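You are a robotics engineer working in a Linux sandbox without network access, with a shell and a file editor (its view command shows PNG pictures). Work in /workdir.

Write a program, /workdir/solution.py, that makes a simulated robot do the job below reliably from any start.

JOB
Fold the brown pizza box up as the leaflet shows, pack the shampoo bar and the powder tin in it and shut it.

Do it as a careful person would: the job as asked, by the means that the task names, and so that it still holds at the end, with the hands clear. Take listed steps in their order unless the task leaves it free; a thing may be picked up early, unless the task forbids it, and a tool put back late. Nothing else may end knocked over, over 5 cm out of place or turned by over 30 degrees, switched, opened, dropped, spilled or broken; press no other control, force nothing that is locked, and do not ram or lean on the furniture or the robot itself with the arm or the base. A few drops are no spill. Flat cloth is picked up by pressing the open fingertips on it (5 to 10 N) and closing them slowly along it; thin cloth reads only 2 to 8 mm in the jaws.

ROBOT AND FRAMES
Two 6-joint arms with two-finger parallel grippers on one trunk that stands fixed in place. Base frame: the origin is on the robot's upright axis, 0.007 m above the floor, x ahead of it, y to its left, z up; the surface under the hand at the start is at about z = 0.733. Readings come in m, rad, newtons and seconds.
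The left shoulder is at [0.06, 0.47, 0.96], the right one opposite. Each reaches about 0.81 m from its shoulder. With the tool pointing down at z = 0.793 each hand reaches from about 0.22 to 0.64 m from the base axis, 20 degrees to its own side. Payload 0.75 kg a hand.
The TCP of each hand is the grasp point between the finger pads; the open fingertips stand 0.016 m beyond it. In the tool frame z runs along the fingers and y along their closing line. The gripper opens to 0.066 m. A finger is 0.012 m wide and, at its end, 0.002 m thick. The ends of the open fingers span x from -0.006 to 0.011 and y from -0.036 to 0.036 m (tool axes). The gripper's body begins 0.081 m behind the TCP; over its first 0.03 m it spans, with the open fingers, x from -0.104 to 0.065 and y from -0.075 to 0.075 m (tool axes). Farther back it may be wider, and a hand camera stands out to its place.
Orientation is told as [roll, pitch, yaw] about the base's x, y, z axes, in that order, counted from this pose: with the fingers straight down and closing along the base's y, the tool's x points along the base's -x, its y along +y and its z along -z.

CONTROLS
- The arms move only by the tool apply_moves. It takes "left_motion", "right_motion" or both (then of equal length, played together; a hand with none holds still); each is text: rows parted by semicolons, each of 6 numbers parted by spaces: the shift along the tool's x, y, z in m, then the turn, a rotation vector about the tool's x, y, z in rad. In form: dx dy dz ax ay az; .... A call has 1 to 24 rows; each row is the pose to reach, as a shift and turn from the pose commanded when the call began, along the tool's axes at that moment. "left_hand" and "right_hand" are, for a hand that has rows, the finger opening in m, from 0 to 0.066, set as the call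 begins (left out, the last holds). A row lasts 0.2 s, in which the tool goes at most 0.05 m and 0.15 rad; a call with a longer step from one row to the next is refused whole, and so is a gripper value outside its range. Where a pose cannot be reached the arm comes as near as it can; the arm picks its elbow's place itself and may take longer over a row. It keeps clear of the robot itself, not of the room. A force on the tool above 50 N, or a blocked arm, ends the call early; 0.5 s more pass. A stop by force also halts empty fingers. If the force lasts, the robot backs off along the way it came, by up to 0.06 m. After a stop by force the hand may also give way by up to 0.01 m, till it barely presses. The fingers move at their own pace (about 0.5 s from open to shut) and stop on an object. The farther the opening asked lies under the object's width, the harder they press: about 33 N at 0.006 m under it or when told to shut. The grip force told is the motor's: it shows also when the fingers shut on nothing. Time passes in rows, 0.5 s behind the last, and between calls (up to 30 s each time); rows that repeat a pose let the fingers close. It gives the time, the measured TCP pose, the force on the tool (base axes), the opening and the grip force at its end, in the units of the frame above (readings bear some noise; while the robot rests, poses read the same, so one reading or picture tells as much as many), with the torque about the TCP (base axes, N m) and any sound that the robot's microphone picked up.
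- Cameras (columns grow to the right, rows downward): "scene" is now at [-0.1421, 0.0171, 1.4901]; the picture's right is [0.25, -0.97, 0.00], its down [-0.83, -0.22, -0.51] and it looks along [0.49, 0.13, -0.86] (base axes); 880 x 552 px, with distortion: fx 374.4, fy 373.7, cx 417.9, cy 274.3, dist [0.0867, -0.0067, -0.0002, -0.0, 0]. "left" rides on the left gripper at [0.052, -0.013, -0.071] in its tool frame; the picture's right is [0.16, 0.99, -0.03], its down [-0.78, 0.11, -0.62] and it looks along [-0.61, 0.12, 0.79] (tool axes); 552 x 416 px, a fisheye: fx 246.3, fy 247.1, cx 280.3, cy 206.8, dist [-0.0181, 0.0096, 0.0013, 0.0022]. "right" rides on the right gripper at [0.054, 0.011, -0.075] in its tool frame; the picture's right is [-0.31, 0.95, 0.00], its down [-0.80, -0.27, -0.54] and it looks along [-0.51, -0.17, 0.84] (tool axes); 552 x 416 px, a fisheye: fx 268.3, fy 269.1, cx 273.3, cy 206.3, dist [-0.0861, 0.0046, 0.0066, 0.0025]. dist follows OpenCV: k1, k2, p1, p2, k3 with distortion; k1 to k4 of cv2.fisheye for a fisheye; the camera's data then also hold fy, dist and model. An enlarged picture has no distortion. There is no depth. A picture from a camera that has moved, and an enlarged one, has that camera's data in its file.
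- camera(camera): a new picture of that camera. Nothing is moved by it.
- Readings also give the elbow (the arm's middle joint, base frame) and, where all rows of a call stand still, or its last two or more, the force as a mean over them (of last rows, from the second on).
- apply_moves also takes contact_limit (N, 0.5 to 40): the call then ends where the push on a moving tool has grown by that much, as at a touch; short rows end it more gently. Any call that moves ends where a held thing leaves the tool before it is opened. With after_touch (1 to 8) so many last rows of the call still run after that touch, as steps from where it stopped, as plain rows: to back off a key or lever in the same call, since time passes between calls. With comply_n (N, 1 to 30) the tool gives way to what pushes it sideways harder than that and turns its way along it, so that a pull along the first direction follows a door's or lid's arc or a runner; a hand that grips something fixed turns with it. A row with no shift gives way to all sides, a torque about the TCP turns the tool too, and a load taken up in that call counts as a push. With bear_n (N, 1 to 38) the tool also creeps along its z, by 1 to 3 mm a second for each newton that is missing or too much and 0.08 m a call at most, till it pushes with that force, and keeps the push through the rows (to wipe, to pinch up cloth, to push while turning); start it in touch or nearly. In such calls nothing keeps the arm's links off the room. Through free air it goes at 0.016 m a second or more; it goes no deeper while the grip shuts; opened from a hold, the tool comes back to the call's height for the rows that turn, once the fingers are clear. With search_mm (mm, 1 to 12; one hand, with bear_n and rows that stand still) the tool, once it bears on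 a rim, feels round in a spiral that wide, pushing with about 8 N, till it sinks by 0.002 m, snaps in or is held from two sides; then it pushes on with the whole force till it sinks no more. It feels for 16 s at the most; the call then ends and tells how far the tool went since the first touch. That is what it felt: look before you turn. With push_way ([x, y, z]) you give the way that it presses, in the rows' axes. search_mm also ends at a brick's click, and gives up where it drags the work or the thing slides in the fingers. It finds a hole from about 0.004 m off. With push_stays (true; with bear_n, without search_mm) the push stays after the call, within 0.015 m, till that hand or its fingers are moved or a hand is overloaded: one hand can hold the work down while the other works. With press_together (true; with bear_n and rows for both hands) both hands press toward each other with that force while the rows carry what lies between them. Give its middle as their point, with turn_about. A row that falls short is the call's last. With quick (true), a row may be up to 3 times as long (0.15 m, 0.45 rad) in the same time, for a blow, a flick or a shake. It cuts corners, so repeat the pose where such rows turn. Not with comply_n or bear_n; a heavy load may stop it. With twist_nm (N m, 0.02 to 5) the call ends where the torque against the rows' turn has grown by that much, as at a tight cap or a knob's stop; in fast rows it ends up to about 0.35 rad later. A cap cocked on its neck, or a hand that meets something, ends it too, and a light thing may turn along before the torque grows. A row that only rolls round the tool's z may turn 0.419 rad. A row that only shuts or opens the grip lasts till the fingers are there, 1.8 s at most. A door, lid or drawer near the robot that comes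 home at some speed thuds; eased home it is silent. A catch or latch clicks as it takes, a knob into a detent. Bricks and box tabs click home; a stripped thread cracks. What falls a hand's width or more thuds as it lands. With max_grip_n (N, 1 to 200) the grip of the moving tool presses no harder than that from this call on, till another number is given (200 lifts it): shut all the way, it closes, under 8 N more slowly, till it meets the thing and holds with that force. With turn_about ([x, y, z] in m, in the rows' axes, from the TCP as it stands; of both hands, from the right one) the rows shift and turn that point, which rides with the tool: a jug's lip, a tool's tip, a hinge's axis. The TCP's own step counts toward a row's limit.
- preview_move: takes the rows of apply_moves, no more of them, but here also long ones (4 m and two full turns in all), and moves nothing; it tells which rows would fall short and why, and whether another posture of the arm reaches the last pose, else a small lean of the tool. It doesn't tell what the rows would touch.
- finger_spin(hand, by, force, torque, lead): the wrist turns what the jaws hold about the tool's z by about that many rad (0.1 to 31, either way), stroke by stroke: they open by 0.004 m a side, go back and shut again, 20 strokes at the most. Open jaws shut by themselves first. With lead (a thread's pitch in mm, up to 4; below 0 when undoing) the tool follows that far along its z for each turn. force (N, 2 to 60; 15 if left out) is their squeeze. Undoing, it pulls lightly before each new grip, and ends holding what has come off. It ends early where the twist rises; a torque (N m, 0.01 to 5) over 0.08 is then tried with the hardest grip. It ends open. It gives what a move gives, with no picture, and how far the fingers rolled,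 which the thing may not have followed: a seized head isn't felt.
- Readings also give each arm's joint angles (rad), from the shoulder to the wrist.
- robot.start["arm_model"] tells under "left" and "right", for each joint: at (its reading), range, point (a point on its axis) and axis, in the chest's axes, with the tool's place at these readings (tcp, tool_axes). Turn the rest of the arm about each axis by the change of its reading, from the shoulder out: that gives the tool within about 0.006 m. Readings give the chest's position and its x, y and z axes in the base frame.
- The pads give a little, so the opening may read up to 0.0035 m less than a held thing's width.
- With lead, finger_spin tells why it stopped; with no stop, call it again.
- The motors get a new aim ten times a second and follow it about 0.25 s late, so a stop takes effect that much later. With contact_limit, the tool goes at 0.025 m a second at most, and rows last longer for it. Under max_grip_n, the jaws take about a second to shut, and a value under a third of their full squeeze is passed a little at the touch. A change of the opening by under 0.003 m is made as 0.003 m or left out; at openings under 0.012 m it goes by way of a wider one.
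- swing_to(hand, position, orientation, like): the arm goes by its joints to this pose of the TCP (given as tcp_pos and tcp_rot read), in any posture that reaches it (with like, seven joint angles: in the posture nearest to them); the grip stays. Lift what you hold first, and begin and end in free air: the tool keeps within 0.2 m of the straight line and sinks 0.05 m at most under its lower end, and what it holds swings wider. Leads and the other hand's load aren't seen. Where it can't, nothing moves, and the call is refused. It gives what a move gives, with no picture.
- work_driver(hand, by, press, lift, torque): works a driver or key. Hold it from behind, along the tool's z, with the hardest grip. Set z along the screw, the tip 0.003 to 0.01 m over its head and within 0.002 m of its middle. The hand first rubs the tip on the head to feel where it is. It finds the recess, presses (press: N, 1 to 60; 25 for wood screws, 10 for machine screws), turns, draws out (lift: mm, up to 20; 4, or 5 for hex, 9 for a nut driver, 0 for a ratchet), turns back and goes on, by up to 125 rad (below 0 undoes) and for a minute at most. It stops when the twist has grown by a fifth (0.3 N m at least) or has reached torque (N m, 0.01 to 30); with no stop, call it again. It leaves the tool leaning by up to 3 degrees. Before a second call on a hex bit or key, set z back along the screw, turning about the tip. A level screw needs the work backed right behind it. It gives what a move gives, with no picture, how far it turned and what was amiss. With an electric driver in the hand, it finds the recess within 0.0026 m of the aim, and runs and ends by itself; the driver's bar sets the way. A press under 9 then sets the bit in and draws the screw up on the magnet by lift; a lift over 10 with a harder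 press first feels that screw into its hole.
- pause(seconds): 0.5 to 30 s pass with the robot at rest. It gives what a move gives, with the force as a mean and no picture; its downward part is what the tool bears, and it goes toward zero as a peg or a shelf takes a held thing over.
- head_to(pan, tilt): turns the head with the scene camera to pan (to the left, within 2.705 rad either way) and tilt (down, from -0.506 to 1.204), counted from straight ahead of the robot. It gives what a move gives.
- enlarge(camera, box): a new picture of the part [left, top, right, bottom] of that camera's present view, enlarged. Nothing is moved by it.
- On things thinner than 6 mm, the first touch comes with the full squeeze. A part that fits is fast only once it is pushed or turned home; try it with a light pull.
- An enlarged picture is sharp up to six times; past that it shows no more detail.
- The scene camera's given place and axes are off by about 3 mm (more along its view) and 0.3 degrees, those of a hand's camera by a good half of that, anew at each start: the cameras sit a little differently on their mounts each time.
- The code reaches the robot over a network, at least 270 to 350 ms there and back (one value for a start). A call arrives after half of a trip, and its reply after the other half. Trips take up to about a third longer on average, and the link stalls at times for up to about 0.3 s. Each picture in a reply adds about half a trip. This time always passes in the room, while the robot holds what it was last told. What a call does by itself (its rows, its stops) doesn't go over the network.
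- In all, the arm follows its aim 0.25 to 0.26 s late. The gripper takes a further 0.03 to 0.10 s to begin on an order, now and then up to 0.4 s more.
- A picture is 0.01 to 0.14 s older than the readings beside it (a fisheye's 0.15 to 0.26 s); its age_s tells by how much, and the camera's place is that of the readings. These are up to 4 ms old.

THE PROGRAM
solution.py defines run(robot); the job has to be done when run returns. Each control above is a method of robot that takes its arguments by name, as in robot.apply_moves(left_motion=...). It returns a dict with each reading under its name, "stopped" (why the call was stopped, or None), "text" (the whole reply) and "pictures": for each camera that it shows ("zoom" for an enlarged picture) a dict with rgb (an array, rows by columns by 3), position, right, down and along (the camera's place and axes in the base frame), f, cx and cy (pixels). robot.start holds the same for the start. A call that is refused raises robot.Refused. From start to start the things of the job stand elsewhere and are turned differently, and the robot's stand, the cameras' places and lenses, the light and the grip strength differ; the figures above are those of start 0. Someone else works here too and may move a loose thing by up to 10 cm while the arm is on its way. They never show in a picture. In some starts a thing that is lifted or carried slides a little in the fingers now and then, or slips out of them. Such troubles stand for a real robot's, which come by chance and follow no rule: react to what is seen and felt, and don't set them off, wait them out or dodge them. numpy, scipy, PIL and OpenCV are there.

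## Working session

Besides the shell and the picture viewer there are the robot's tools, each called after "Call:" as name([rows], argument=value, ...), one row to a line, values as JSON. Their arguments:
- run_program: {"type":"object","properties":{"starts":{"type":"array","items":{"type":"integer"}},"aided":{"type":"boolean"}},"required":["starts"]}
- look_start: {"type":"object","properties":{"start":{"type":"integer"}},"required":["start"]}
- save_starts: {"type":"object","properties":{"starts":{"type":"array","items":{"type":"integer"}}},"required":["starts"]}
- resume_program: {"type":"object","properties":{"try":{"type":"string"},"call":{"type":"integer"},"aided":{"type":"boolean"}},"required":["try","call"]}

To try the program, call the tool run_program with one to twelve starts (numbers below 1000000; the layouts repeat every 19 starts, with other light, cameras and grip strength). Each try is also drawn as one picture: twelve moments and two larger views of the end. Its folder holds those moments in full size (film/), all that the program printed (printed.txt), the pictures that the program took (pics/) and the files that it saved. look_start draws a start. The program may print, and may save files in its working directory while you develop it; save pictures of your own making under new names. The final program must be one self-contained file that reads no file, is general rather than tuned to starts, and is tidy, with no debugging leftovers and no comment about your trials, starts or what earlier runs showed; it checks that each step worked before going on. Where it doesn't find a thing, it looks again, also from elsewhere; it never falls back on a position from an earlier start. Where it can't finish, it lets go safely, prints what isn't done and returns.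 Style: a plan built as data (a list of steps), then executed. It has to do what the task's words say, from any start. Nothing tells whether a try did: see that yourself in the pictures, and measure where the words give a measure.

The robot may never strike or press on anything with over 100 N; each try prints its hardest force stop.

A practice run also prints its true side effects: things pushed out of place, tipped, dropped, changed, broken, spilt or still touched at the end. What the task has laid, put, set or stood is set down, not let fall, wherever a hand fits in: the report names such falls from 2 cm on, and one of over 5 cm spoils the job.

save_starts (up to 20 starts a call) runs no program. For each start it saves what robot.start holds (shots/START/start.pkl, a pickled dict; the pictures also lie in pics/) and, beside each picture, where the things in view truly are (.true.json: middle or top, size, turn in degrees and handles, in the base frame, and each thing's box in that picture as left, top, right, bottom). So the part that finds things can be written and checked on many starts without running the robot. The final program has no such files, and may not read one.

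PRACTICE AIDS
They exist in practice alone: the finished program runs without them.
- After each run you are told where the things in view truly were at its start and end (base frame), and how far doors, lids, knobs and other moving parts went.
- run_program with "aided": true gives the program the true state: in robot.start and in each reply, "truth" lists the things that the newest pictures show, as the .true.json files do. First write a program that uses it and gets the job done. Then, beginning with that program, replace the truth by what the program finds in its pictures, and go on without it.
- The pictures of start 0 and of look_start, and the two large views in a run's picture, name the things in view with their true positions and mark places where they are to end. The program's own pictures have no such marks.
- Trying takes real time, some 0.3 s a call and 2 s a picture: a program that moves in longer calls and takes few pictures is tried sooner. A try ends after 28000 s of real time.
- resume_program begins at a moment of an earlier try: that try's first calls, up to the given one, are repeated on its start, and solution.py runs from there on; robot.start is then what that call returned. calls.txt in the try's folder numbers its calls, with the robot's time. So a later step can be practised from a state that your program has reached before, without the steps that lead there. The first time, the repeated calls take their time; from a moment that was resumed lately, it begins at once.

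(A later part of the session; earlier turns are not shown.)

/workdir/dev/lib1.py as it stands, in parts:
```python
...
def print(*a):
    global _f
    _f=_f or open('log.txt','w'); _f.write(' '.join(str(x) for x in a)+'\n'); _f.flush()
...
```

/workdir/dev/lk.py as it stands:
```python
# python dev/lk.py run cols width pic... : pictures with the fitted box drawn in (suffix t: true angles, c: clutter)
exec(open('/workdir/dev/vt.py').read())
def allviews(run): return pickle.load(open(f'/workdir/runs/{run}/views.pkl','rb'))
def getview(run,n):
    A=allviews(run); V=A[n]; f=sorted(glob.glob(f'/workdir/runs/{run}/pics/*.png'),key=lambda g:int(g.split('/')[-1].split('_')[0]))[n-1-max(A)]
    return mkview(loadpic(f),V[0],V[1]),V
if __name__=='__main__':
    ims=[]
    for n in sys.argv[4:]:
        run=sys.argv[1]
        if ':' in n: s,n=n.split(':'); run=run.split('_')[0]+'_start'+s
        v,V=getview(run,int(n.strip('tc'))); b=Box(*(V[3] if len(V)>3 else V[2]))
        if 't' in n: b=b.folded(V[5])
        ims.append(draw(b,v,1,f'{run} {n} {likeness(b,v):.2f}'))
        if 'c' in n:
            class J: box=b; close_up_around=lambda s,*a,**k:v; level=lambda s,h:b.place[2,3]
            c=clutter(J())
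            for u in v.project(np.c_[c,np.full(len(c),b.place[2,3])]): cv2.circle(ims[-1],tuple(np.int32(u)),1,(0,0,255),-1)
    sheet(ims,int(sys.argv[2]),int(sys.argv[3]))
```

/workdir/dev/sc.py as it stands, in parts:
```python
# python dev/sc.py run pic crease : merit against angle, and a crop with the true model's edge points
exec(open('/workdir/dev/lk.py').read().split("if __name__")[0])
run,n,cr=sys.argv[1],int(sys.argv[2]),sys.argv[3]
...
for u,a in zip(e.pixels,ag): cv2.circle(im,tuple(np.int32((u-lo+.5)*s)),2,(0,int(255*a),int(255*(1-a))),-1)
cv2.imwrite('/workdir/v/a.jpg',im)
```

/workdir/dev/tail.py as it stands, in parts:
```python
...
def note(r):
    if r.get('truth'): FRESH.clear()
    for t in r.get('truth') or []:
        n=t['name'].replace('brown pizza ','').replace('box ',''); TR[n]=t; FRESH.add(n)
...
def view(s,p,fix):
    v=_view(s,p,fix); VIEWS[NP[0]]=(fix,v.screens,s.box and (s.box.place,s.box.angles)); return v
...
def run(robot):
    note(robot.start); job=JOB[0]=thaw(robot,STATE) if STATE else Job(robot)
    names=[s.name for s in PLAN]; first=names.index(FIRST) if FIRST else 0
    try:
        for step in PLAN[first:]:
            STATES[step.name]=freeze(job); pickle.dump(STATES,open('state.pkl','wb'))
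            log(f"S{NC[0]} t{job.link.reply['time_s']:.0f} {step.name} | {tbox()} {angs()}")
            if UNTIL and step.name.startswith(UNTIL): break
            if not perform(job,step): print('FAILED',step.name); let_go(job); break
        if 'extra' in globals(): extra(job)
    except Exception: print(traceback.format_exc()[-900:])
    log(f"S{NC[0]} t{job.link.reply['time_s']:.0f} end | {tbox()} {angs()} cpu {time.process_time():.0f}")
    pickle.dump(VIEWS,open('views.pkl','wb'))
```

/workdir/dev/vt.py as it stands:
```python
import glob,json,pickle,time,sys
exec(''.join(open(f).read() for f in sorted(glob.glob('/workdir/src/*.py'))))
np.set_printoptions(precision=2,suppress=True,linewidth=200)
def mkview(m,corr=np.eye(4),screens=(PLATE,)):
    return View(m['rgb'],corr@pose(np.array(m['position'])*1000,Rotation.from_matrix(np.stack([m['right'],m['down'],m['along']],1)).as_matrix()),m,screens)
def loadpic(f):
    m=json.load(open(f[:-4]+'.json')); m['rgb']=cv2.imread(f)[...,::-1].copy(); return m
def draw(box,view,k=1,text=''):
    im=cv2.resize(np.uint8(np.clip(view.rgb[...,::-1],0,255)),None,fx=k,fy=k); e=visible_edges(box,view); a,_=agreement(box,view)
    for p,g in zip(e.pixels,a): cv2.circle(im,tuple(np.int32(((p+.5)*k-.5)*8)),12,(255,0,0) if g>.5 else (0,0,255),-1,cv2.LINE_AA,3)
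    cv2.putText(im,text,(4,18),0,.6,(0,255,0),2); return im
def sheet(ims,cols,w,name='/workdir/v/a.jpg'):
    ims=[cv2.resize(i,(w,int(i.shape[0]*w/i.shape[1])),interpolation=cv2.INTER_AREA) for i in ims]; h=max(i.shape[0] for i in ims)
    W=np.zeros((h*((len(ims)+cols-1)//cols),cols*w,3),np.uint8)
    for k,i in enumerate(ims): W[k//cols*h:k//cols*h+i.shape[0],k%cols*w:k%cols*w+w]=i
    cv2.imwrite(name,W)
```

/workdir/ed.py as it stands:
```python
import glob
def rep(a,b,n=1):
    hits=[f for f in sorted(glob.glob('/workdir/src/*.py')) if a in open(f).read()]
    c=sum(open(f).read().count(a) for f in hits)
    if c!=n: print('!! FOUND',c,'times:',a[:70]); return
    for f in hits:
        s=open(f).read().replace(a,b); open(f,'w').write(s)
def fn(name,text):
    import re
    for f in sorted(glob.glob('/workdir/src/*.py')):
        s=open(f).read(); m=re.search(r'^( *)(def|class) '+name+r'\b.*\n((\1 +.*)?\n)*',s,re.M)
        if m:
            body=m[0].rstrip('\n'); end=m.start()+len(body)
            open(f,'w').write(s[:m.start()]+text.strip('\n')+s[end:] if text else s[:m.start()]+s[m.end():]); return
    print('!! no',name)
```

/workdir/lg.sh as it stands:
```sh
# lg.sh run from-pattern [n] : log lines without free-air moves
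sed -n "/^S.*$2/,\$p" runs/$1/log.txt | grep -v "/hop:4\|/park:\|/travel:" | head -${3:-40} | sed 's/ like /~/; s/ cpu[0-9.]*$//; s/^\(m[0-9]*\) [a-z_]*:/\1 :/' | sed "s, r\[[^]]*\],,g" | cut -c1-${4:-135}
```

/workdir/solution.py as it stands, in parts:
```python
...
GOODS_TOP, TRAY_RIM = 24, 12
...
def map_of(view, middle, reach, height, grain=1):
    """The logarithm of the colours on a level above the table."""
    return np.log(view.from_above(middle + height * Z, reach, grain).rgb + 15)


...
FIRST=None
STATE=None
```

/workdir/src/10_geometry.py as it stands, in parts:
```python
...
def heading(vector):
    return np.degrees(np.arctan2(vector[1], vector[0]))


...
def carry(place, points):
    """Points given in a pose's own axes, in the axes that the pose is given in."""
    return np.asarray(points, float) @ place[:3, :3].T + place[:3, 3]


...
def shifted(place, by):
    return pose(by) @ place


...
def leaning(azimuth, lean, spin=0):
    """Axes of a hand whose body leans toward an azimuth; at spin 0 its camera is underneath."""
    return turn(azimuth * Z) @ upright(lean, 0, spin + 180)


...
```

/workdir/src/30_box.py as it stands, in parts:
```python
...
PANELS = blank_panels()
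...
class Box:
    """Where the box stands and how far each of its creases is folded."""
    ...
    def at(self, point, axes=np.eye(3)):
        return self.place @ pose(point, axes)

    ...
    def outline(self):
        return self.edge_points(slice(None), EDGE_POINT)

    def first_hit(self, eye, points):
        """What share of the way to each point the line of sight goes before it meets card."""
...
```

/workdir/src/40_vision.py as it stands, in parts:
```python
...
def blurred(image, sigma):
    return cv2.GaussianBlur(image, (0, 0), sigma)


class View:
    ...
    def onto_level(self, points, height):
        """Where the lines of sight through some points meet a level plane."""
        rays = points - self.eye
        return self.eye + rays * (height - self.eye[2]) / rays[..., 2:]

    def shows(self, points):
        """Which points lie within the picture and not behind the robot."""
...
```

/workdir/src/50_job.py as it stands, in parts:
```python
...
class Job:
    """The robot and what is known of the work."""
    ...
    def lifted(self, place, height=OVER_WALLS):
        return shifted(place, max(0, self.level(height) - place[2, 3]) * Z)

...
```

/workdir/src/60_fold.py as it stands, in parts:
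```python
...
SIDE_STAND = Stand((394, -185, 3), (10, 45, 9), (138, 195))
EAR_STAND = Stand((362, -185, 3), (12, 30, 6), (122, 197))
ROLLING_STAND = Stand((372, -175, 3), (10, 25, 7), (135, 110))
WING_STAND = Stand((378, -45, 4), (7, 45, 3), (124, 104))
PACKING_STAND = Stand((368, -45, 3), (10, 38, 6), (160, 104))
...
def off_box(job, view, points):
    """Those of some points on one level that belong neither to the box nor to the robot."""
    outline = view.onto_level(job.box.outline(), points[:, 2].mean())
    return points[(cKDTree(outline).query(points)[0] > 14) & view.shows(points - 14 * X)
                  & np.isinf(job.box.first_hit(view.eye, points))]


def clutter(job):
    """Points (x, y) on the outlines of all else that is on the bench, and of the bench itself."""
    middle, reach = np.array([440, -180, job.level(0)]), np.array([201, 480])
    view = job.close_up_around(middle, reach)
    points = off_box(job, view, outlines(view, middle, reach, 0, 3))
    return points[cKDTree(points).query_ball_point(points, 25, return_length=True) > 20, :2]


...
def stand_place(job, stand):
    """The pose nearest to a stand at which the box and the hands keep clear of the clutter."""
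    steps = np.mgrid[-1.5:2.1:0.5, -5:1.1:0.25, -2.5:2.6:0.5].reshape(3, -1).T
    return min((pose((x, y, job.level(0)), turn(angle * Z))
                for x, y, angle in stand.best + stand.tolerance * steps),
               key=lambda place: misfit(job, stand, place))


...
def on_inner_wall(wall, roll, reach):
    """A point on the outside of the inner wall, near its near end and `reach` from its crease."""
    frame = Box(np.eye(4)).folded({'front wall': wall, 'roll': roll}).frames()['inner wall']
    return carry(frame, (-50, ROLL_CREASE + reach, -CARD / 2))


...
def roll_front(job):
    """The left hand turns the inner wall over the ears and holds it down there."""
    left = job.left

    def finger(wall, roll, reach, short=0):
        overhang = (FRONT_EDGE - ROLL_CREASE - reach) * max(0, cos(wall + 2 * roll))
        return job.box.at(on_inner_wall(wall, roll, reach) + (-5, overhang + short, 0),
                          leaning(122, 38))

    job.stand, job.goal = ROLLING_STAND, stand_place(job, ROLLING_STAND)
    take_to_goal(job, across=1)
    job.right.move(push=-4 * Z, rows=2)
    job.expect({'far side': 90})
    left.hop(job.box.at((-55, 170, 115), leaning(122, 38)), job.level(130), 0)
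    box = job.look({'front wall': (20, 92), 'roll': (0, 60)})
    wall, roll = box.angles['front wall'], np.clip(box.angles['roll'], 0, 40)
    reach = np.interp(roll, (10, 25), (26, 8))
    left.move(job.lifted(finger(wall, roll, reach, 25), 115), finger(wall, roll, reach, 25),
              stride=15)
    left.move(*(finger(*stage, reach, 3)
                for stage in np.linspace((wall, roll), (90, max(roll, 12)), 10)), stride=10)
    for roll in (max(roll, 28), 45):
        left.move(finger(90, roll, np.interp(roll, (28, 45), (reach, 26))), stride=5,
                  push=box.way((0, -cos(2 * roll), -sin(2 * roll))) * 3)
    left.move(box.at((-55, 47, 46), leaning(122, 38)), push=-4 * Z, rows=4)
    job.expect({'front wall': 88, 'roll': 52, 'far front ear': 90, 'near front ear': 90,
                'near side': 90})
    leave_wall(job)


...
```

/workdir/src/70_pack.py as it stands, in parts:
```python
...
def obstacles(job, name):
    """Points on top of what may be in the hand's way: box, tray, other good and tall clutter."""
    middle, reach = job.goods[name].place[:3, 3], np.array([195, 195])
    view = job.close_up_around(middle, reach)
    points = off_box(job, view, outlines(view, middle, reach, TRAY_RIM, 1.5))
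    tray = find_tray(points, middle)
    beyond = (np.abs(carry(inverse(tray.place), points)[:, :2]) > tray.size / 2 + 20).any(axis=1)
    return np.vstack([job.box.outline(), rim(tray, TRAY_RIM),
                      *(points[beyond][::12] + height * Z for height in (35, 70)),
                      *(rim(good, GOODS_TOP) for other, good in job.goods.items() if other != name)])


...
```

```bash
cd /workdir && cat > /tmp/e.py <<'EOF'
import sys; sys.path.insert(0,'/workdir')
from ed import *
fn('off_box','')
fn('outlines','''
def outlines(box, view, middle, reach, height, grain):
    """Points of all long, sharp edges but the box's and the robot's, as if at one height."""
    light = map_of(view, middle, reach, height, grain).mean(axis=2)
    sharp = np.abs(blurred(light, 0.8) - blurred(light, 1.8)) > 0.02
    cells = np.argwhere(sharp)
    points = middle + np.insert(cells * grain - reach, 2, height, axis=1)
    card = cKDTree(view.onto_level(box.outline(), middle[2] + height))
    foreign = ((card.query(points)[0] > 14) & np.isinf(box.first_hit(view.eye, points))
               & view.shows(points - 14 * X))
    sharp[tuple(cells.T)] = foreign
    _, labels, stats, _ = cv2.connectedComponentsWithStats(
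        cv2.morphologyEx(np.uint8(sharp), cv2.MORPH_CLOSE, np.ones((3, 3))))
    return points[foreign & (stats[labels[tuple(cells.T)], cv2.CC_STAT_AREA] > 120)]
''')
rep('''    points = off_box(job, view, outlines(view, middle, reach, 0, 3))
    return points[cKDTree(points).query_ball_point(points, 25, return_length=True) > 20, :2]
''','''    return outlines(job.box, view, middle, reach, 0, 3)[:, :2]
''')
rep("off_box(job, view, outlines(view, middle, reach, TRAY_RIM, 1.5))","outlines(job.box, view, middle, reach, TRAY_RIM, 1.5)")
EOF
python /tmp/e.py
cat > dev/st.py <<'EOF'
# python dev/st.py run:pic ... : clutter of a picture and the stands chosen
exec(open('/workdir/dev/lk.py').read().split("if __name__")[0])
ims=[]
for arg in sys.argv[1:]:
    run,n=arg.split(':'); v,V=getview(run,int(n))
    class J: level=Job.level; box=Box(*V[2]); close_up_around=lambda s,*a,**k:v
    job=J(); job.clutter=clutter(job)
    im=np.full((280,620,3),255,np.uint8); P=lambda p:np.int32(np.c_[(380-p[:,1])/2,(700-p[:,0])/2])
    for p in P(job.clutter): cv2.circle(im,tuple(map(int,p)),1,(0,0,0),-1)
    o=arg
    for st,c in ((None,(160,160,160)),(SIDE_STAND,(0,0,255)),(EAR_STAND,(0,160,0)),(ROLLING_STAND,(255,0,0)),(WING_STAND,(0,200,200)),(PACKING_STAND,(200,0,200))):
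        pl=job.box.place if st is None else stand_place(job,st); o+=f' ({pl[0,3]:.0f},{pl[1,3]:.0f},{heading(pl[:,0]):.0f}),'
        for n,p in PANELS.items():
            if st in(ROLLING_STAND,WING_STAND,PACKING_STAND) and n!='base': continue
            cv2.polylines(im,[P(carry(pl,np.insert(p.outline,2,0,axis=1)))],True,c,1)
    print(o); cv2.putText(im,arg,(5,15),0,.5,(0,0,0)); ims.append(im)
if len(ims)%2: ims.append(ims[0]*0)
cv2.imwrite('/workdir/v/a.jpg',np.vstack([np.hstack(ims[i:i+2]) for i in range(0,len(ims),2)]))
EOF
grep -h "^L" runs/061_start1/log.txt | cut -d' ' -f2 | tr '\n' ' '; echo
python dev/st.py 061_start9:64 061_start9:57 061_start3:91 061_start1:56
```

```text
pic3 pic4 pic23 pic25 pic26 pic27 pic28 pic29 pic30 pic31 pic32 pic34 pic35 pic36 pic37 pic38 pic39 pic40 pic41 pic42 pic43 pic44 pic45 pic46 pic47 pic48 pic50 pic51 pic52 pic53 pic54 pic55 pic57 pic58 pic59 pic60 pic61 pic62 pic63 pic64 pic65 pic66 pic67 pic68 pic69 pic70 pic71 pic72 pic73 pic74 pic75 pic76 pic77 pic78 
061_start9:64 (403,-183,2), (394,-185,3), (374,-170,9), (377,-169,6), (378,-45,4), (368,-45,3),
061_start9:57 (408,-177,1), (394,-185,3), (374,-162,6), (377,-169,6), (378,-45,4), (368,-45,3),
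061_start3:91 (376,-182,3), (379,-241,-2), (362,-252,3), (367,-175,-0), (374,-158,2), (353,-159,-3),
061_start1:56 (394,-299,-11), (389,-298,-2), (362,-298,0), (372,-212,3), (378,-202,2), (363,-206,0),
```

```bash
cd /workdir && cat > dry.sh <<'EOF'
python dev/dry2.py "(394,-185,3),(362,-185,3),(372,-175,3),(378,-45,4),(368,-45,3)" "(379,-298,-10),(356,-298,0),(367,-212,-4),(378,-202,2),(358,-197,-6),(646,-350,-21)" "(379,-320,7),(362,-252,3),(367,-175,0),(374,-158,2),(353,-159,-3)" "(410,-230,24),(374,-162,9),(377,-162,10),(378,-45,4),(378,-45,4)"
EOF
sh dry.sh
```

```text
((394, -185, 3), (362, -185, 3), (372, -175, 3), (378, -45, 4), (368, -45, 3))
   roll it over the ears and lock its tabs hands=8@13 l.sing=7@0
   fold the near wing r.reach=4@14 r.q5=4@20
((379, -298, -10), (356, -298, 0), (367, -212, -4), (378, -202, 2), (358, -197, -6), (646, -350, -21))
   raise the near side r.plate=11@6
   fold the near front ear in r.sing=13@21
   raise the front wall r.plate=12@17
   roll it over the ears and lock its tabs hands=8@13 l.sing=8@0
   fold the far wing r.easel=8@14
   crease the lid r.q5=3@11
((379, -320, 7), (362, -252, 3), (367, -175, 0), (374, -158, 2), (353, -159, -3))
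   raise the near side r.plate=10@6
   roll it over the ears and lock its tabs hands=8@13 l.sing=5@0
   fold the near wing r.q5=14@20
   crease the lid r.q5=4@11
((410, -230, 24), (374, -162, 9), (377, -162, 10), (378, -45, 4), (378, -45, 4))
   roll it over the ears and lock its tabs hands=8@13 l.sing=13@0
   fold the near wing r.reach=4@14 r.q5=4@21
```

```bash
cd /workdir && cat > /tmp/e.py <<'EOF'
import sys; sys.path.insert(0,'/workdir')
from ed import *
rep('''        return job.box.at(on_inner_wall(wall, roll, reach) + (-5, overhang + short, 0),
                          leaning(122, 38))
''','''        return job.box.at(on_inner_wall(wall, roll, reach) + (-5, overhang + short, 0),
                          leaning(np.interp(wall, (55, 90), (92, 130)), 35))
''')
rep("job.box.at((-55, 170, 115), leaning(122, 38))","job.lifted(finger(45, 0, 26, 25), 115)")
rep("box.at((-55, 47, 46), leaning(122, 38))","shifted(left.aim, -10 * Z)")
EOF
python /tmp/e.py; sh dry.sh | grep "roll it"
```

```text
   roll it over the ears and lock its tabs hands=13@13
   roll it over the ears and lock its tabs hands=13@13
   roll it over the ears and lock its tabs hands=13@13
   roll it over the ears and lock its tabs hands=13@13 l.sing=14@0
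```

```bash
cd /workdir && cat > mk.py <<'EOF'
# python mk.py [until=..] [try=045_start4,045_start5 first=.. as=..] [extra=file]
import sys,glob,pickle
A=dict(a.split('=',1) for a in sys.argv[1:]); s=''.join(open(f).read() for f in sorted(glob.glob('/workdir/src/*.py'))); st={}
if 'final' not in A:
    for t in A['try'].split(',') if 'try' in A else []:
        t,_,own=t.partition(':')
        S=pickle.load(open(f"/workdir/runs/{t}/state.pkl",'rb')); first=[k for k in S if k.startswith(own or A['first'])][0]; b=pickle.loads(S[first])
        print(t,'resume at call',b[5]); st[round(b[3]['time_s'],1)]=(A.get('as',first),S[first])
    s+=open('/workdir/dev/tail.py').read()+(open(A['extra']).read() if 'extra' in A else '')+f"\nUNTIL={A.get('until')!r}\nSAVED={st!r}\n"
open('/workdir/solution.py','w').write(s); compile(s,'s','exec')
EOF
python - <<'EOF'
p='/workdir/dev/tail.py'; s=open(p).read()
s=s.replace("    note(robot.start); job=JOB[0]","    t=robot.start['time_s']; FIRST,STATE=SAVED[min(SAVED,key=lambda k:abs(k-t))] if t>1 else (None,None)\n    note(robot.start); job=JOB[0]")
open(p,'w').write(s)
EOF
python mk.py try=061_start1,061_start9 "first=roll the" "as=raise the front wall" "until=raise the back"
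```

```text
061_start1 resume at call 325
061_start9 resume at call 356
```

Call:
resume_program(try="061_start1", call=325, aided=true)

```text
start 1: the program ran to its end; ended at 915 s after 129 calls; force stops 0; side effects: none; picture: runs/062_start1/film.png
truly, at the start (base frame, m): brown pizza box middle [0.339, -0.315, 0.747], turned 152.0 degrees; shampoo bar middle [0.501, -0.033, 0.759], turned 137.0 degrees; brown pizza box inside top [0.338, -0.317, 0.749], turned 152.0 degrees; powder tin middle [0.408, -0.048, 0.759], turned 92.0 degrees; leaflet middle [0.646, -0.35, 0.879], turned -111.0 degrees; brown pizza box left side middle [0.433, -0.364, 0.747], turned to -0.0 degrees (shut 90.0, open 0.0); brown pizza box left back ear middle [0.386, -0.453, 0.747], turned to 0.0 degrees (shut 90.0, open 0.0); brown pizza box left front ear middle [0.48, -0.273, 0.747], turned to -0.0 degrees (shut 90.0, open 0.0); brown pizza box back wall middle [0.292, -0.404, 0.747], turned to -0.0 degrees (shut 90.0, open 0.0); brown pizza box front wall middle [0.386, -0.226, 0.747], turned to -0.0 degrees (shut 90.0, open 0.0); brown pizza box left lid wing middle [0.331, -0.536, 0.747], turned to 0.0 degrees (shut 90.0, open 0.0); brown pizza box wall top middle [0.399, -0.202, 0.747], turned to -0.0 degrees (shut 90.0, open 0.0); brown pizza box inner wall middle [0.411, -0.178, 0.747], turned to 0.0 degrees (shut 90.0, open 0.0); brown pizza box lid middle [0.248, -0.489, 0.747], turned to 0.0 degrees (shut 90.0, open 0.0); brown pizza box right side middle [0.246, -0.266, 0.747], turned to -0.0 degrees (shut 90.0, open 0.0); brown pizza box right back ear middle [0.199, -0.355, 0.747], turned to 0.0 degrees (shut 90.0, open 0.0)
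truly, at the end (base frame, m): brown pizza box middle [0.375, -0.221, 0.747], turned 175.0 degrees; shampoo bar middle [0.501, -0.033, 0.759], turned 137.0 degrees; brown pizza box inside top [0.375, -0.223, 0.749], turned 175.0 degrees; powder tin middle [0.408, -0.048, 0.759], turned 92.0 degrees; brown pizza box lid flap middle [0.35, -0.507, 0.747], turned to 0.2 degrees (shut 90.0, open 0.0); brown pizza box right lid wing middle [0.263, -0.411, 0.748], turned to 0.4 degrees (shut 90.0, open 0.0); brown pizza box lid middle [0.358, -0.416, 0.747], turned to 0.0 degrees (shut 90.0, open 0.0); brown pizza box left lid wing middle [0.453, -0.428, 0.747], turned to 0.2 degrees (shut 90.0, open 0.0); brown pizza box right back ear middle [0.31, -0.293, 0.775], turned to 79.8 degrees (shut 90.0, open 0.0); brown pizza box back wall middle [0.367, -0.321, 0.747], turned to -0.0 degrees (shut 90.0, open 0.0); brown pizza box left back ear middle [0.427, -0.304, 0.775], turned to 80.0 degrees (shut 90.0, open 0.0); brown pizza box right side middle [0.29, -0.213, 0.771], turned to 80.7 degrees (shut 90.0, open 0.0); brown pizza box left side middle [0.46, -0.228, 0.771], turned to 80.7 degrees (shut 90.0, open 0.0); leaflet middle [0.647, -0.349, 0.879], turned -111.0 degrees; brown pizza box inner wall middle [0.382, -0.14, 0.801], turned to 53.5 degrees (shut 90.0, open 0.0); brown pizza box right front ear middle [0.325, -0.138, 0.776], turned to 80.6 degrees (shut 90.0, open 0.0)
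truly, parts that move: brown pizza box left side turns from 90 (shut) to 0 (open) degrees: -0 at the start, -0 to 137.3 on the way, 80.7 at the end; brown pizza box left back ear turns from 90 (shut) to 0 (open) degrees: 0 at the start, -5.6 to 154.1 on the way, 80 at the end; brown pizza box left front ear turns from 90 (shut) to 0 (open) degrees: -0 at the start, -5.6 to 152.3 on the way, 80.6 at the end; brown pizza box back wall turns from 90 (shut) to 0 (open) degrees: -0 at the start, -0.8 to 0.7 on the way, -0 at the end; brown pizza box front wall turns from 90 (shut) to 0 (open) degrees: -0 at the start, -1.5 to 90.6 on the way, 53 at the end; brown pizza box left lid wing turns from 90 (shut) to 0 (open) degrees: 0 at the start, -0.8 to 0.2 on the way, 0.2 at the end; brown pizza box wall top turns from 90 (shut) to 0 (open) degrees: -0 at the start, -0.1 to 98.1 on the way, 52.9 at the end; brown pizza box inner wall turns from 90 (shut) to 0 (open) degrees: 0 at the start, 0 to 93.6 on the way, 53.5 at the end
Trying to roll it over the ears and lock its tabs: the check did not pass.
Trying to roll it over the ears and lock its tabs: the right hand did not get where it was sent.
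Trying to roll it over the ears and lock its tabs: the box is not to be made out.
Trying to roll it over the ears and lock its tabs: the box is not to be made out.
FAILED roll it over the ears and lock its tabs
```

Call:
resume_program(try="061_start9", call=356, aided=true)

```text
start 9: the program ran to its end; ended at 1060 s after 166 calls; force stops 0; side effects: none; picture: runs/063_start9/film.png
truly, at the start (base frame, m): brown pizza box middle [0.453, -0.006, 0.744], turned -168.0 degrees; shampoo bar middle [0.356, 0.249, 0.757], turned 20.0 degrees; brown pizza box inside top [0.453, -0.007, 0.746], turned -168.0 degrees; powder tin middle [0.446, 0.269, 0.757], turned 40.0 degrees; goods tray middle [0.402, 0.263, 0.749], turned -69.0 degrees; brown pizza box right side middle [0.35, -0.027, 0.744], turned to -0.0 degrees (shut 90.0, open 0.0); brown pizza box right back ear middle [0.37, -0.125, 0.744], turned to 0.0 degrees (shut 90.0, open 0.0); brown pizza box back wall middle [0.473, -0.104, 0.744], turned to -0.0 degrees (shut 90.0, open 0.0); brown pizza box right front ear middle [0.329, 0.073, 0.744], turned to -0.0 degrees (shut 90.0, open 0.0); brown pizza box inner wall middle [0.422, 0.146, 0.744], turned to 0.0 degrees (shut 90.0, open 0.0); brown pizza box right lid wing middle [0.4, -0.22, 0.744], turned to 0.0 degrees (shut 90.0, open 0.0); brown pizza box front wall middle [0.433, 0.093, 0.744], turned to -0.0 degrees (shut 90.0, open 0.0); brown pizza box wall top middle [0.427, 0.12, 0.744], turned to -0.0 degrees (shut 90.0, open 0.0); brown pizza box lid middle [0.493, -0.198, 0.744], turned to 0.0 degrees (shut 90.0, open 0.0); brown pizza box left side middle [0.557, 0.016, 0.744], turned to -0.0 degrees (shut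 90.0, open 0.0); brown pizza box left back ear middle [0.577, -0.083, 0.744], turned to 0.0 degrees (shut 90.0, open 0.0)
truly, at the end (base frame, m): brown pizza box middle [0.384, -0.186, 0.745], turned -175.0 degrees; shampoo bar middle [0.356, 0.249, 0.757], turned 20.0 degrees; brown pizza box inside top [0.385, -0.188, 0.746], turned -175.0 degrees; powder tin middle [0.446, 0.269, 0.757], turned 40.0 degrees; brown pizza box right lid wing middle [0.308, -0.393, 0.745], turned to 0.3 degrees (shut 90.0, open 0.0); brown pizza box lid flap middle [0.411, -0.472, 0.745], turned to 0.9 degrees (shut 90.0, open 0.0); brown pizza box lid middle [0.402, -0.382, 0.744], turned to 0.0 degrees (shut 90.0, open 0.0); brown pizza box right back ear middle [0.335, -0.269, 0.771], turned to 79.6 degrees (shut 90.0, open 0.0); laundry tub middle [0.545, 0.524, 0.782], turned -78.0 degrees; checked towel middle [0.562, 0.553, 0.771], its own corners [[0.49, 0.516, 0.748], [0.558, 0.457, 0.765], [0.684, 0.642, 0.795], [0.505, 0.499, 0.792]], 19% lying open; brown pizza box back wall middle [0.394, -0.286, 0.745], turned to -0.0 degrees (shut 90.0, open 0.0); brown pizza box left lid wing middle [0.498, -0.376, 0.745], turned to 0.1 degrees (shut 90.0, open 0.0); goods tray middle [0.402, 0.263, 0.749], turned -69.0 degrees; brown pizza box left back ear middle [0.452, -0.258, 0.774], turned to 80.7 degrees (shut 90.0, open 0.0); brown pizza box right side middle [0.301, -0.194, 0.769], turned to 84.6 degrees (shut 90.0, open 0.0)
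truly, parts that move: brown pizza box right side turns from 90 (shut) to 0 (open) degrees: -0 at the start, -0 to 147.5 on the way, 84.6 at the end; brown pizza box right back ear turns from 90 (shut) to 0 (open) degrees: 0 at the start, -29.7 to 154.2 on the way, 79.6 at the end; brown pizza box back wall turns from 90 (shut) to 0 (open) degrees: -0 at the start, -2.3 to 0.9 on the way, -0 at the end; brown pizza box right front ear turns from 90 (shut) to 0 (open) degrees: -0 at the start, -29.7 to 149.1 on the way, 83.2 at the end; brown pizza box inner wall turns from 90 (shut) to 0 (open) degrees: 0 at the start, 0 to 122.9 on the way, 70.7 at the end; brown pizza box right lid wing turns from 90 (shut) to 0 (open) degrees: 0 at the start, 0 to 0.3 on the way, 0.3 at the end; brown pizza box front wall turns from 90 (shut) to 0 (open) degrees: -0 at the start, -2 to 91.3 on the way, 51.9 at the end; brown pizza box wall top turns from 90 (shut) to 0 (open) degrees: -0 at the start, -0.1 to 59.9 on the way, 32.4 at the end
Trying to roll it over the ears and lock its tabs: the check did not pass.
Trying to roll it over the ears and lock its tabs: the right hand did not get where it was sent.
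Trying to roll it over the ears and lock its tabs: the right hand did not get where it was sent.
Trying to roll it over the ears and lock its tabs: the right hand did not get where it was sent.
FAILED roll it over the ears and lock its tabs
```

```bash
cd /workdir; sh lg.sh 062_start1 "roll it" 62 150 | grep -v "take_wall:3\|leave_wall:2"; echo; sh lg.sh 063_start9 "roll it" 38 150 | tail -27
```

```text
S348 t700 roll it over the ears and lock its tabs | [ 375. -220.  747.] 175.0 fs=74 ns=81 ffe=80 nfe=79 fbe=80 nbe=80 fw=38 roll=1
m349 :10/take_to_goal:2 r [67.6 -37.3 90.5] e[-21.9 -2.3 22.5] w50.0 F[-7 -4 1]
m350 :10/take_to_goal:2 r [89.8 -34 67.8] e[0.3 1 -0.2] w50.0 F[2 1 2]
m351 :10/take_to_goal:2 r [88.2 -34.8 66.5] e[-1.3 0.2 -1.5] w50.0 F[-6 -4 1]
L352 pic6 err[ 2.1  2.8 -0.7] ~0.96
m353 :10/take_to_goal:2 r [91.6 -32.8 12.9] e[2.1 2.2 0.9] w50.0 F[0 1 2]
m354 :10/take_to_goal:2 r [84.4 -33.7 14.5] e[2.9 1.3 2.5] w1.9 F[8 4 -3] fs=88 ffe=83 fw=33 box[379 -221 748 174]
m355 :10/take_to_goal:3 r [78.7 -25.1 14.9] e[1.8 1.4 2.9] w1.7 F[-3 -2 -1] box[373 -214 749 176]
m356 :11 r [82.3 -33.7 12.4] e[0.8 1.3 0.4] w1.9 F[3 2 6] fw=30 box[372 -214 747 176]
m358 :13/hop:5 l [-53.5 175.9 116.1] e[1.5 1.9 1.1] w0.0 F[-5 9 1]
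L359 pic7 err[ 1.7  3.  -0.5] fw 28/30 roll 3/1~0.96
m360 :17 l [-51.9 189.9 43.2] e[3.1 0.9 2.6] w0.0 F[0 -1 2]
m361 :19 l [-52.3 71.2 79.6] e[2.7 2.3 -0.9] w0.0 F[-4 13 2] ns=77 ffe=90 nfe=91 fw=90 roll=6
m362 :22 l [-51.1 55.4 70.1] e[3.9 2.7 -1.2] w0.0 F[-3 16 5] nfe=95 roll=21
m363 :22 l [-51.2 46.7 58.8] e[3.8 1 3 ] w0.0 F[-6 12 8] ns=83 nfe=102 roll=37
m364 :24 l [-51 45.1 52.4] e[4 -0.7 6.6] w0.0 F[-1 2 10] ns=87 roll=45
m365 :27/leave_wall:1 r [81.4 -32.5 13.8] e[1.1 1.5 1.8] w44.1 F[2 1 -4]
m368 :7/hop:5 r [44.8 9.7 80.6] e[-0.2 -0.3 0.6] w44.1 F[-5 -3 1]
L369 pic8 err[ 1.6  2.9 -0.3] fw 91/89 roll 52/52~0.93
m370 :12 r [46.8 67.4 71.9] e[1.8 0.4 -2.1] w44.1 F[-7 -7 1]
m371 :13 r [46.7 69.9 42.4] e[1.7 2.9 12.4] w44.8 F[0 2 11] nfe=98 roll=56
m372 :14 l [-52.3 46.4 69.5] e[2.5 0.3 -6.3] w0.0 F[-1 1 -4] fw=89 roll=57
m375 :17 r [49.8 70.5 22.4] e[4.8 4.5 6.4] w29.5 F[-4 -2 9] fs=90 nfe=90 roll=72 box[375 -208 747 176]
m376 :18 r [49.2 69.7 10.8] e[4.2 3.7 3.8] w29.6 F[-1 1 9] roll=77
m377 :19 r [49.4 71.7 10.1] e[4.4 1.7 3.1] w23.0 F[3 -1 8] ns=90 roll=80 box[375 -210 747 176]
m378 :20 r [49.5 72.1 10.1] e[4.5 0.1 2.1] w22.0 F[-6 -5 7]
m379 :23 r [48.4 73.9 24.3] e[3.4 0.9 -1.7] w17.1 F[-2 -1 -3] roll=84 box[374 -210 758 176]
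m380 :24 r [48.2 74.3 24.4] e[3.2 1.3 -1.6] w16.9 F[1 1 -3]
m381 :25 r [45.4 72.8 10.8] e[0.4 -0.2 -5.2] w16.9 F[2 1 14] box[372 -212 747 177]
m382 :23 r [45 74.3 22.6] e[-0 1.3 -3.4] w16.7 F[1 -1 -4] box[372 -210 757 176]
m383 :24 r [45.6 75.4 24.8] e[0.6 2.4 -1.2] w16.5 F[0 1 -4] box[372 -209 759 176]
m384 :25 r [44.5 71.9 11.1] e[-0.5 -1.1 -4.9] w16.5 F[-4 -3 14] box[371 -213 747 176]
m385 :23 r [45.3 74.8 23.4] e[0.3 1.8 -2.6] w16.7 F[0 0 -4] fs=88 box[372 -210 757 176]
m386 :24 r [46.5 76.1 25.4] e[1.5 3.1 -0.6] w16.3 F[4 4 -4] box[373 -209 759 176]
m387 :25 r [44.9 72.4 11 ] e[-0.1 -0.6 -5 ] w16.3 F[4 3 14] box[371 -213 747 176]
m388 :28/leave_wall:1 r [45.2 74.1 13 ] e[0.2 1.1 -3 ] w44.3 F[-1 -1 -4]
m390 :10/take_to_goal:2 r [92.2 -34.4 68.8] e[2.7 0.6 0.8] w50.3 F[1 1 2]
m391 :10/take_to_goal:2 r [89.1 -34.3 67 ] e[-0.4 0.7 -1 ] w50.3 F[-6 -4 1]
L392 pic9 err[1.4 3.  0.3] ~0.91
m393 :10/take_to_goal:2 r [93.1 -33.3 14.6] e[3.6 1.7 2.6] w50.3 F[1 0 2]
m394 :10/take_to_goal:2 r [85.3 -34.5 13.9] e[3.8 0.5 1.9] w1.7 F[8 3 -4] box[375 -214 748 176]
m395 :10/take_to_goal:3 r [85.1 -35 14.2] e[4 0.9 2.2] w1.7 F[7 4 -3]
m396 :11 r [84.3 -34.8 13.5] e[2.8 0.2 1.5] w1.7 F[3 2 7] ns=84 ffe=87 nfe=83 fw=53 roll=55
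m398 :13/hop:5 l [-55.7 175 114.2] e[-0.7 1 -0.8] w0.0 F[-5 8 0]
L399 pic10 err[ 1.2  3.4 -0.2] fw 53/52 roll 56/55~0.84
m400 :17 l [-54.1 123.7 56.2] e[0.9 -2.2 2.8] w0.0 F[1 -1 3]
m401 :19 l [-55.4 65.8 58.1] e[-0.4 -1.8 0.5] w0.0 F[-3 11 2]
m402 :22 l [-54.4 53.4 55.9] e[0.6 1.4 -3.9] w0.0 F[-4 14 3] nfe=97 fw=64
m403 :22 l [-54.2 47.2 52.9] e[0.8 1.4 -2.9] w0.0 F[-4 13 4] ns=86 nfe=105 fw=71
m404 :24 l [-54.4 44.7 47.4] e[0.6 -1.1 1.6] w0.0 F[-3 10 8] ns=92 fw=74 roll=59
m405 :27/leave_wall:1 r [80.7 -33.6 13.1] e[2.2 0.2 1.1] w43.5 F[-2 -1 -4]
m408 :7/hop:5 r [45.9 11 79.6] e[0.9 1 -0.4] w43.5 F[-7 -4 0]
L409 pic11 err[ 1.4  3.3 -0.2] fw 75/74 roll 65/59~0.93
m410 :12 r [44 78.1 73.8] e[-1 -1.4 -0.2] w43.5 F[-8 -8 1]
m411 :13 r [44.5 77.5 48.5] e[-0.5 10.5 18.5] w43.3 F[2 6 11]
m412 :14 l [-54.6 45.4 71.2] e[0.5 -0.5 -4.6] w0.0 F[1 -2 -5]
m415 :17 r [46.8 73.9 48.1] e[1.8 7.9 32.1] w32.5 F[-9 -5 34]
m416 :19/ease_off:2 r [46.8 74.1 48 ] e[-0 0.2 -3.6] w32.5 F[-9 -6 23]
m417 :19/open_wide:1 r [47.2 80.7 43.2] e[0.4 6.8 -8.4] w65.5 F[-1 4 13] fs=85 ffe=89 nfe=104 fw=85

m391 :17 l [-53 187.6 44.8] e[2 1.6 -0.4] w0.0 F[-1 2 3] ffe=85
m392 :19 l [-52.6 71.1 79 ] e[2.4 2.2 -1.5] w0.0 F[-4 12 2] ns=79 ffe=90 nfe=91 fw=91 roll=8
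m393 :22 l [-51.9 53.7 70.1] e[3.1 1 -1.2] w0.0 F[-2 14 4] fs=90 nfe=95 roll=23
m394 :22 l [-51.9 46.4 58.9] e[3.1 0.6 3.1] w0.0 F[-4 12 9] ffe=101 nfe=97 roll=39
m395 :24 l [-51.9 45.3 53.4] e[3.1 -0.4 7.6] w0.0 F[-3 8 11] ns=82 ffe=108 roll=47
m396 :27/leave_wall:1 r [79.7 -30.7 11.5] e[1 -0.5 -0.5] w44.5 F[2 -1 -3] ffe=100 nfe=95 roll=51
m397 :27/leave_wall:2 r [78.9 -29.9 80.6] e[0.1 0.3 0.6] w44.5 F[0 0 -3] fs=83 ns=83 ffe=89 nfe=89 fw=86 roll=56
m399 :7/hop:5 r [45.7 10.4 82.1] e[0.7 0.4 2.1] w44.5 F[-5 -4 1]
L400 pic8 err[-2.   4.1  0.1] fw 79/86 roll 45/59~0.86
m401 :12 r [45.4 77.7 71.3] e[0.4 1.3 -2.7] w44.5 F[-8 -8 1]
m402 :13 r [47 70.7 38.3] e[2 3.7 8.3] w44.5 F[6 7 4] roll=65
m403 :14 l [-52.8 46.3 70.6] e[1.7 0.1 -5.2] w0.0 F[0 -1 -4]
m406 :17 r [49 68.6 29.9] e[4 2.6 13.9] w28.5 F[0 -1 3] fs=85 ns=85 fw=89 roll=71 box[383 -177 744 -174] STOP stopped in row 3 (right hand): the held 
m407 :17 r [48.7 68.4 24.7] e[3.7 2.4 8.7] w28.9 F[-4 -2 8] roll=73
m408 :18 r [48.4 68.4 13.9] e[3.4 2.4 6.9] w28.9 F[1 2 8] roll=77
m409 :19 r [46.4 73.1 11.9] e[1.4 3.1 4.9] w8.4 F[-5 -4 3] fs=87 ns=87 fw=91 roll=89 box[381 -181 745 -174]
m410 :20 r [46.6 73.4 11.8] e[1.6 1.4 3.8] w8.4 F[-7 -7 3]
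m411 :23 r [44.9 72.7 26.1] e[-0.1 -0.3 0.1] w14.8 F[0 1 -4] roll=85 box[380 -179 755 -174]
m412 :24 r [45.9 72.7 28.6] e[0.9 -0.3 2.6] w8.7 F[-2 -2 -3] roll=90 box[380 -181 760 -175]
m413 :25 r [43.4 71.8 14.9] e[-1.6 -1.2 -1.1] w8.4 F[3 1 14] box[378 -183 745 -175]
m414 :23 r [44.6 73.2 26 ] e[-0.4 0.2 -0 ] w16.3 F[0 0 -3] roll=85 box[380 -177 756 -174]
m415 :24 r [45.2 74.1 27.6] e[0.2 1.1 1.6] w8.4 F[-2 0 -3] roll=90 box[380 -180 759 -175]
m416 :25 r [41.8 71.1 10 ] e[-3.2 -1.9 -6 ] w8.4 F[-1 -2 8] box[377 -184 745 -175]
m417 :23 r [44.6 73.3 26.6] e[-0.4 0.3 0.6] w14.4 F[2 2 -4] roll=86 box[379 -178 758 -175]
m418 :24 r [45.2 74.3 29.6] e[0.2 1.3 3.6] w8.4 F[3 3 1] roll=90 box[380 -180 764 -175]
m419 :25 r [41.3 71 7.8] e[-3.7 -2 -8.2] w8.4 F[5 4 10] box[376 -184 745 -175]
m420 :28/leave_wall:1 r [46.9 75.8 17.8] e[1.9 2.8 1.8] w44.1 F[6 7 -3] fw=78 roll=60 box[380 -167 748 -174]
```

```bash
cd /workdir && sh lg.sh 063_start9 "roll it" 12 150 | tail -8; python dev/lk.py 063_start9 2 620 7t 8t; grep -n "true.json" -l dev/*.py | head -3; python - <<'EOF'
import json
T=json.load(open('/workdir/shots/9/pics/000_scene.true.json'))
for t in (T if isinstance(T,list) else T['things']):
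    if any(k in t['name'] for k in ('inner','wall top','front wall','left front ear','left side')): print({k:v for k,v in t.items() if k in('name','size','centre','hinge')})
EOF
```

```text
L383 pic6 err[-1.4  3.9  0.2] ~0.97
m384 :10/take_to_goal:2 r [89.3 -29.6 13.2] e[-0.2 5.4 1.2] w49.8 F[0 0 2]
m385 :10/take_to_goal:2 r [83.7 -33.1 13.7] e[2.2 1.9 1.7] w1.9 F[8 4 -2] fs=88 ffe=83 nfe=78 fw=34 box[387 -182 745 -176]
m386 :10/take_to_goal:3 r [81.1 -29.9 13.8] e[3.4 0.7 1.8] w1.9 F[7 4 -2] box[383 -180 745 -175]
m387 :11 r [83.7 -34.7 12.5] e[2.2 0.3 0.5] w1.9 F[1 1 8]
m389 :13/hop:5 l [-55.3 175.6 113.7] e[-0.3 1.6 -1.3] w0.0 F[-3 6 1]
L390 pic7 err[-1.7  4.3  0.9] fw 33/34 roll 1/1~0.97
m391 :17 l [-53 187.6 44.8] e[2 1.6 -0.4] w0.0 F[-1 2 3] ffe=85
dev/gt.py
dev/lay.py
{'name': 'brown pizza box inner wall', 'centre': [0.422, 0.146, 0.744]}
{'name': 'brown pizza box front wall', 'centre': [0.433, 0.093, 0.744]}
{'name': 'brown pizza box wall top', 'centre': [0.427, 0.12, 0.744]}
{'name': 'brown pizza box left side', 'centre': [0.557, 0.016, 0.744]}
```

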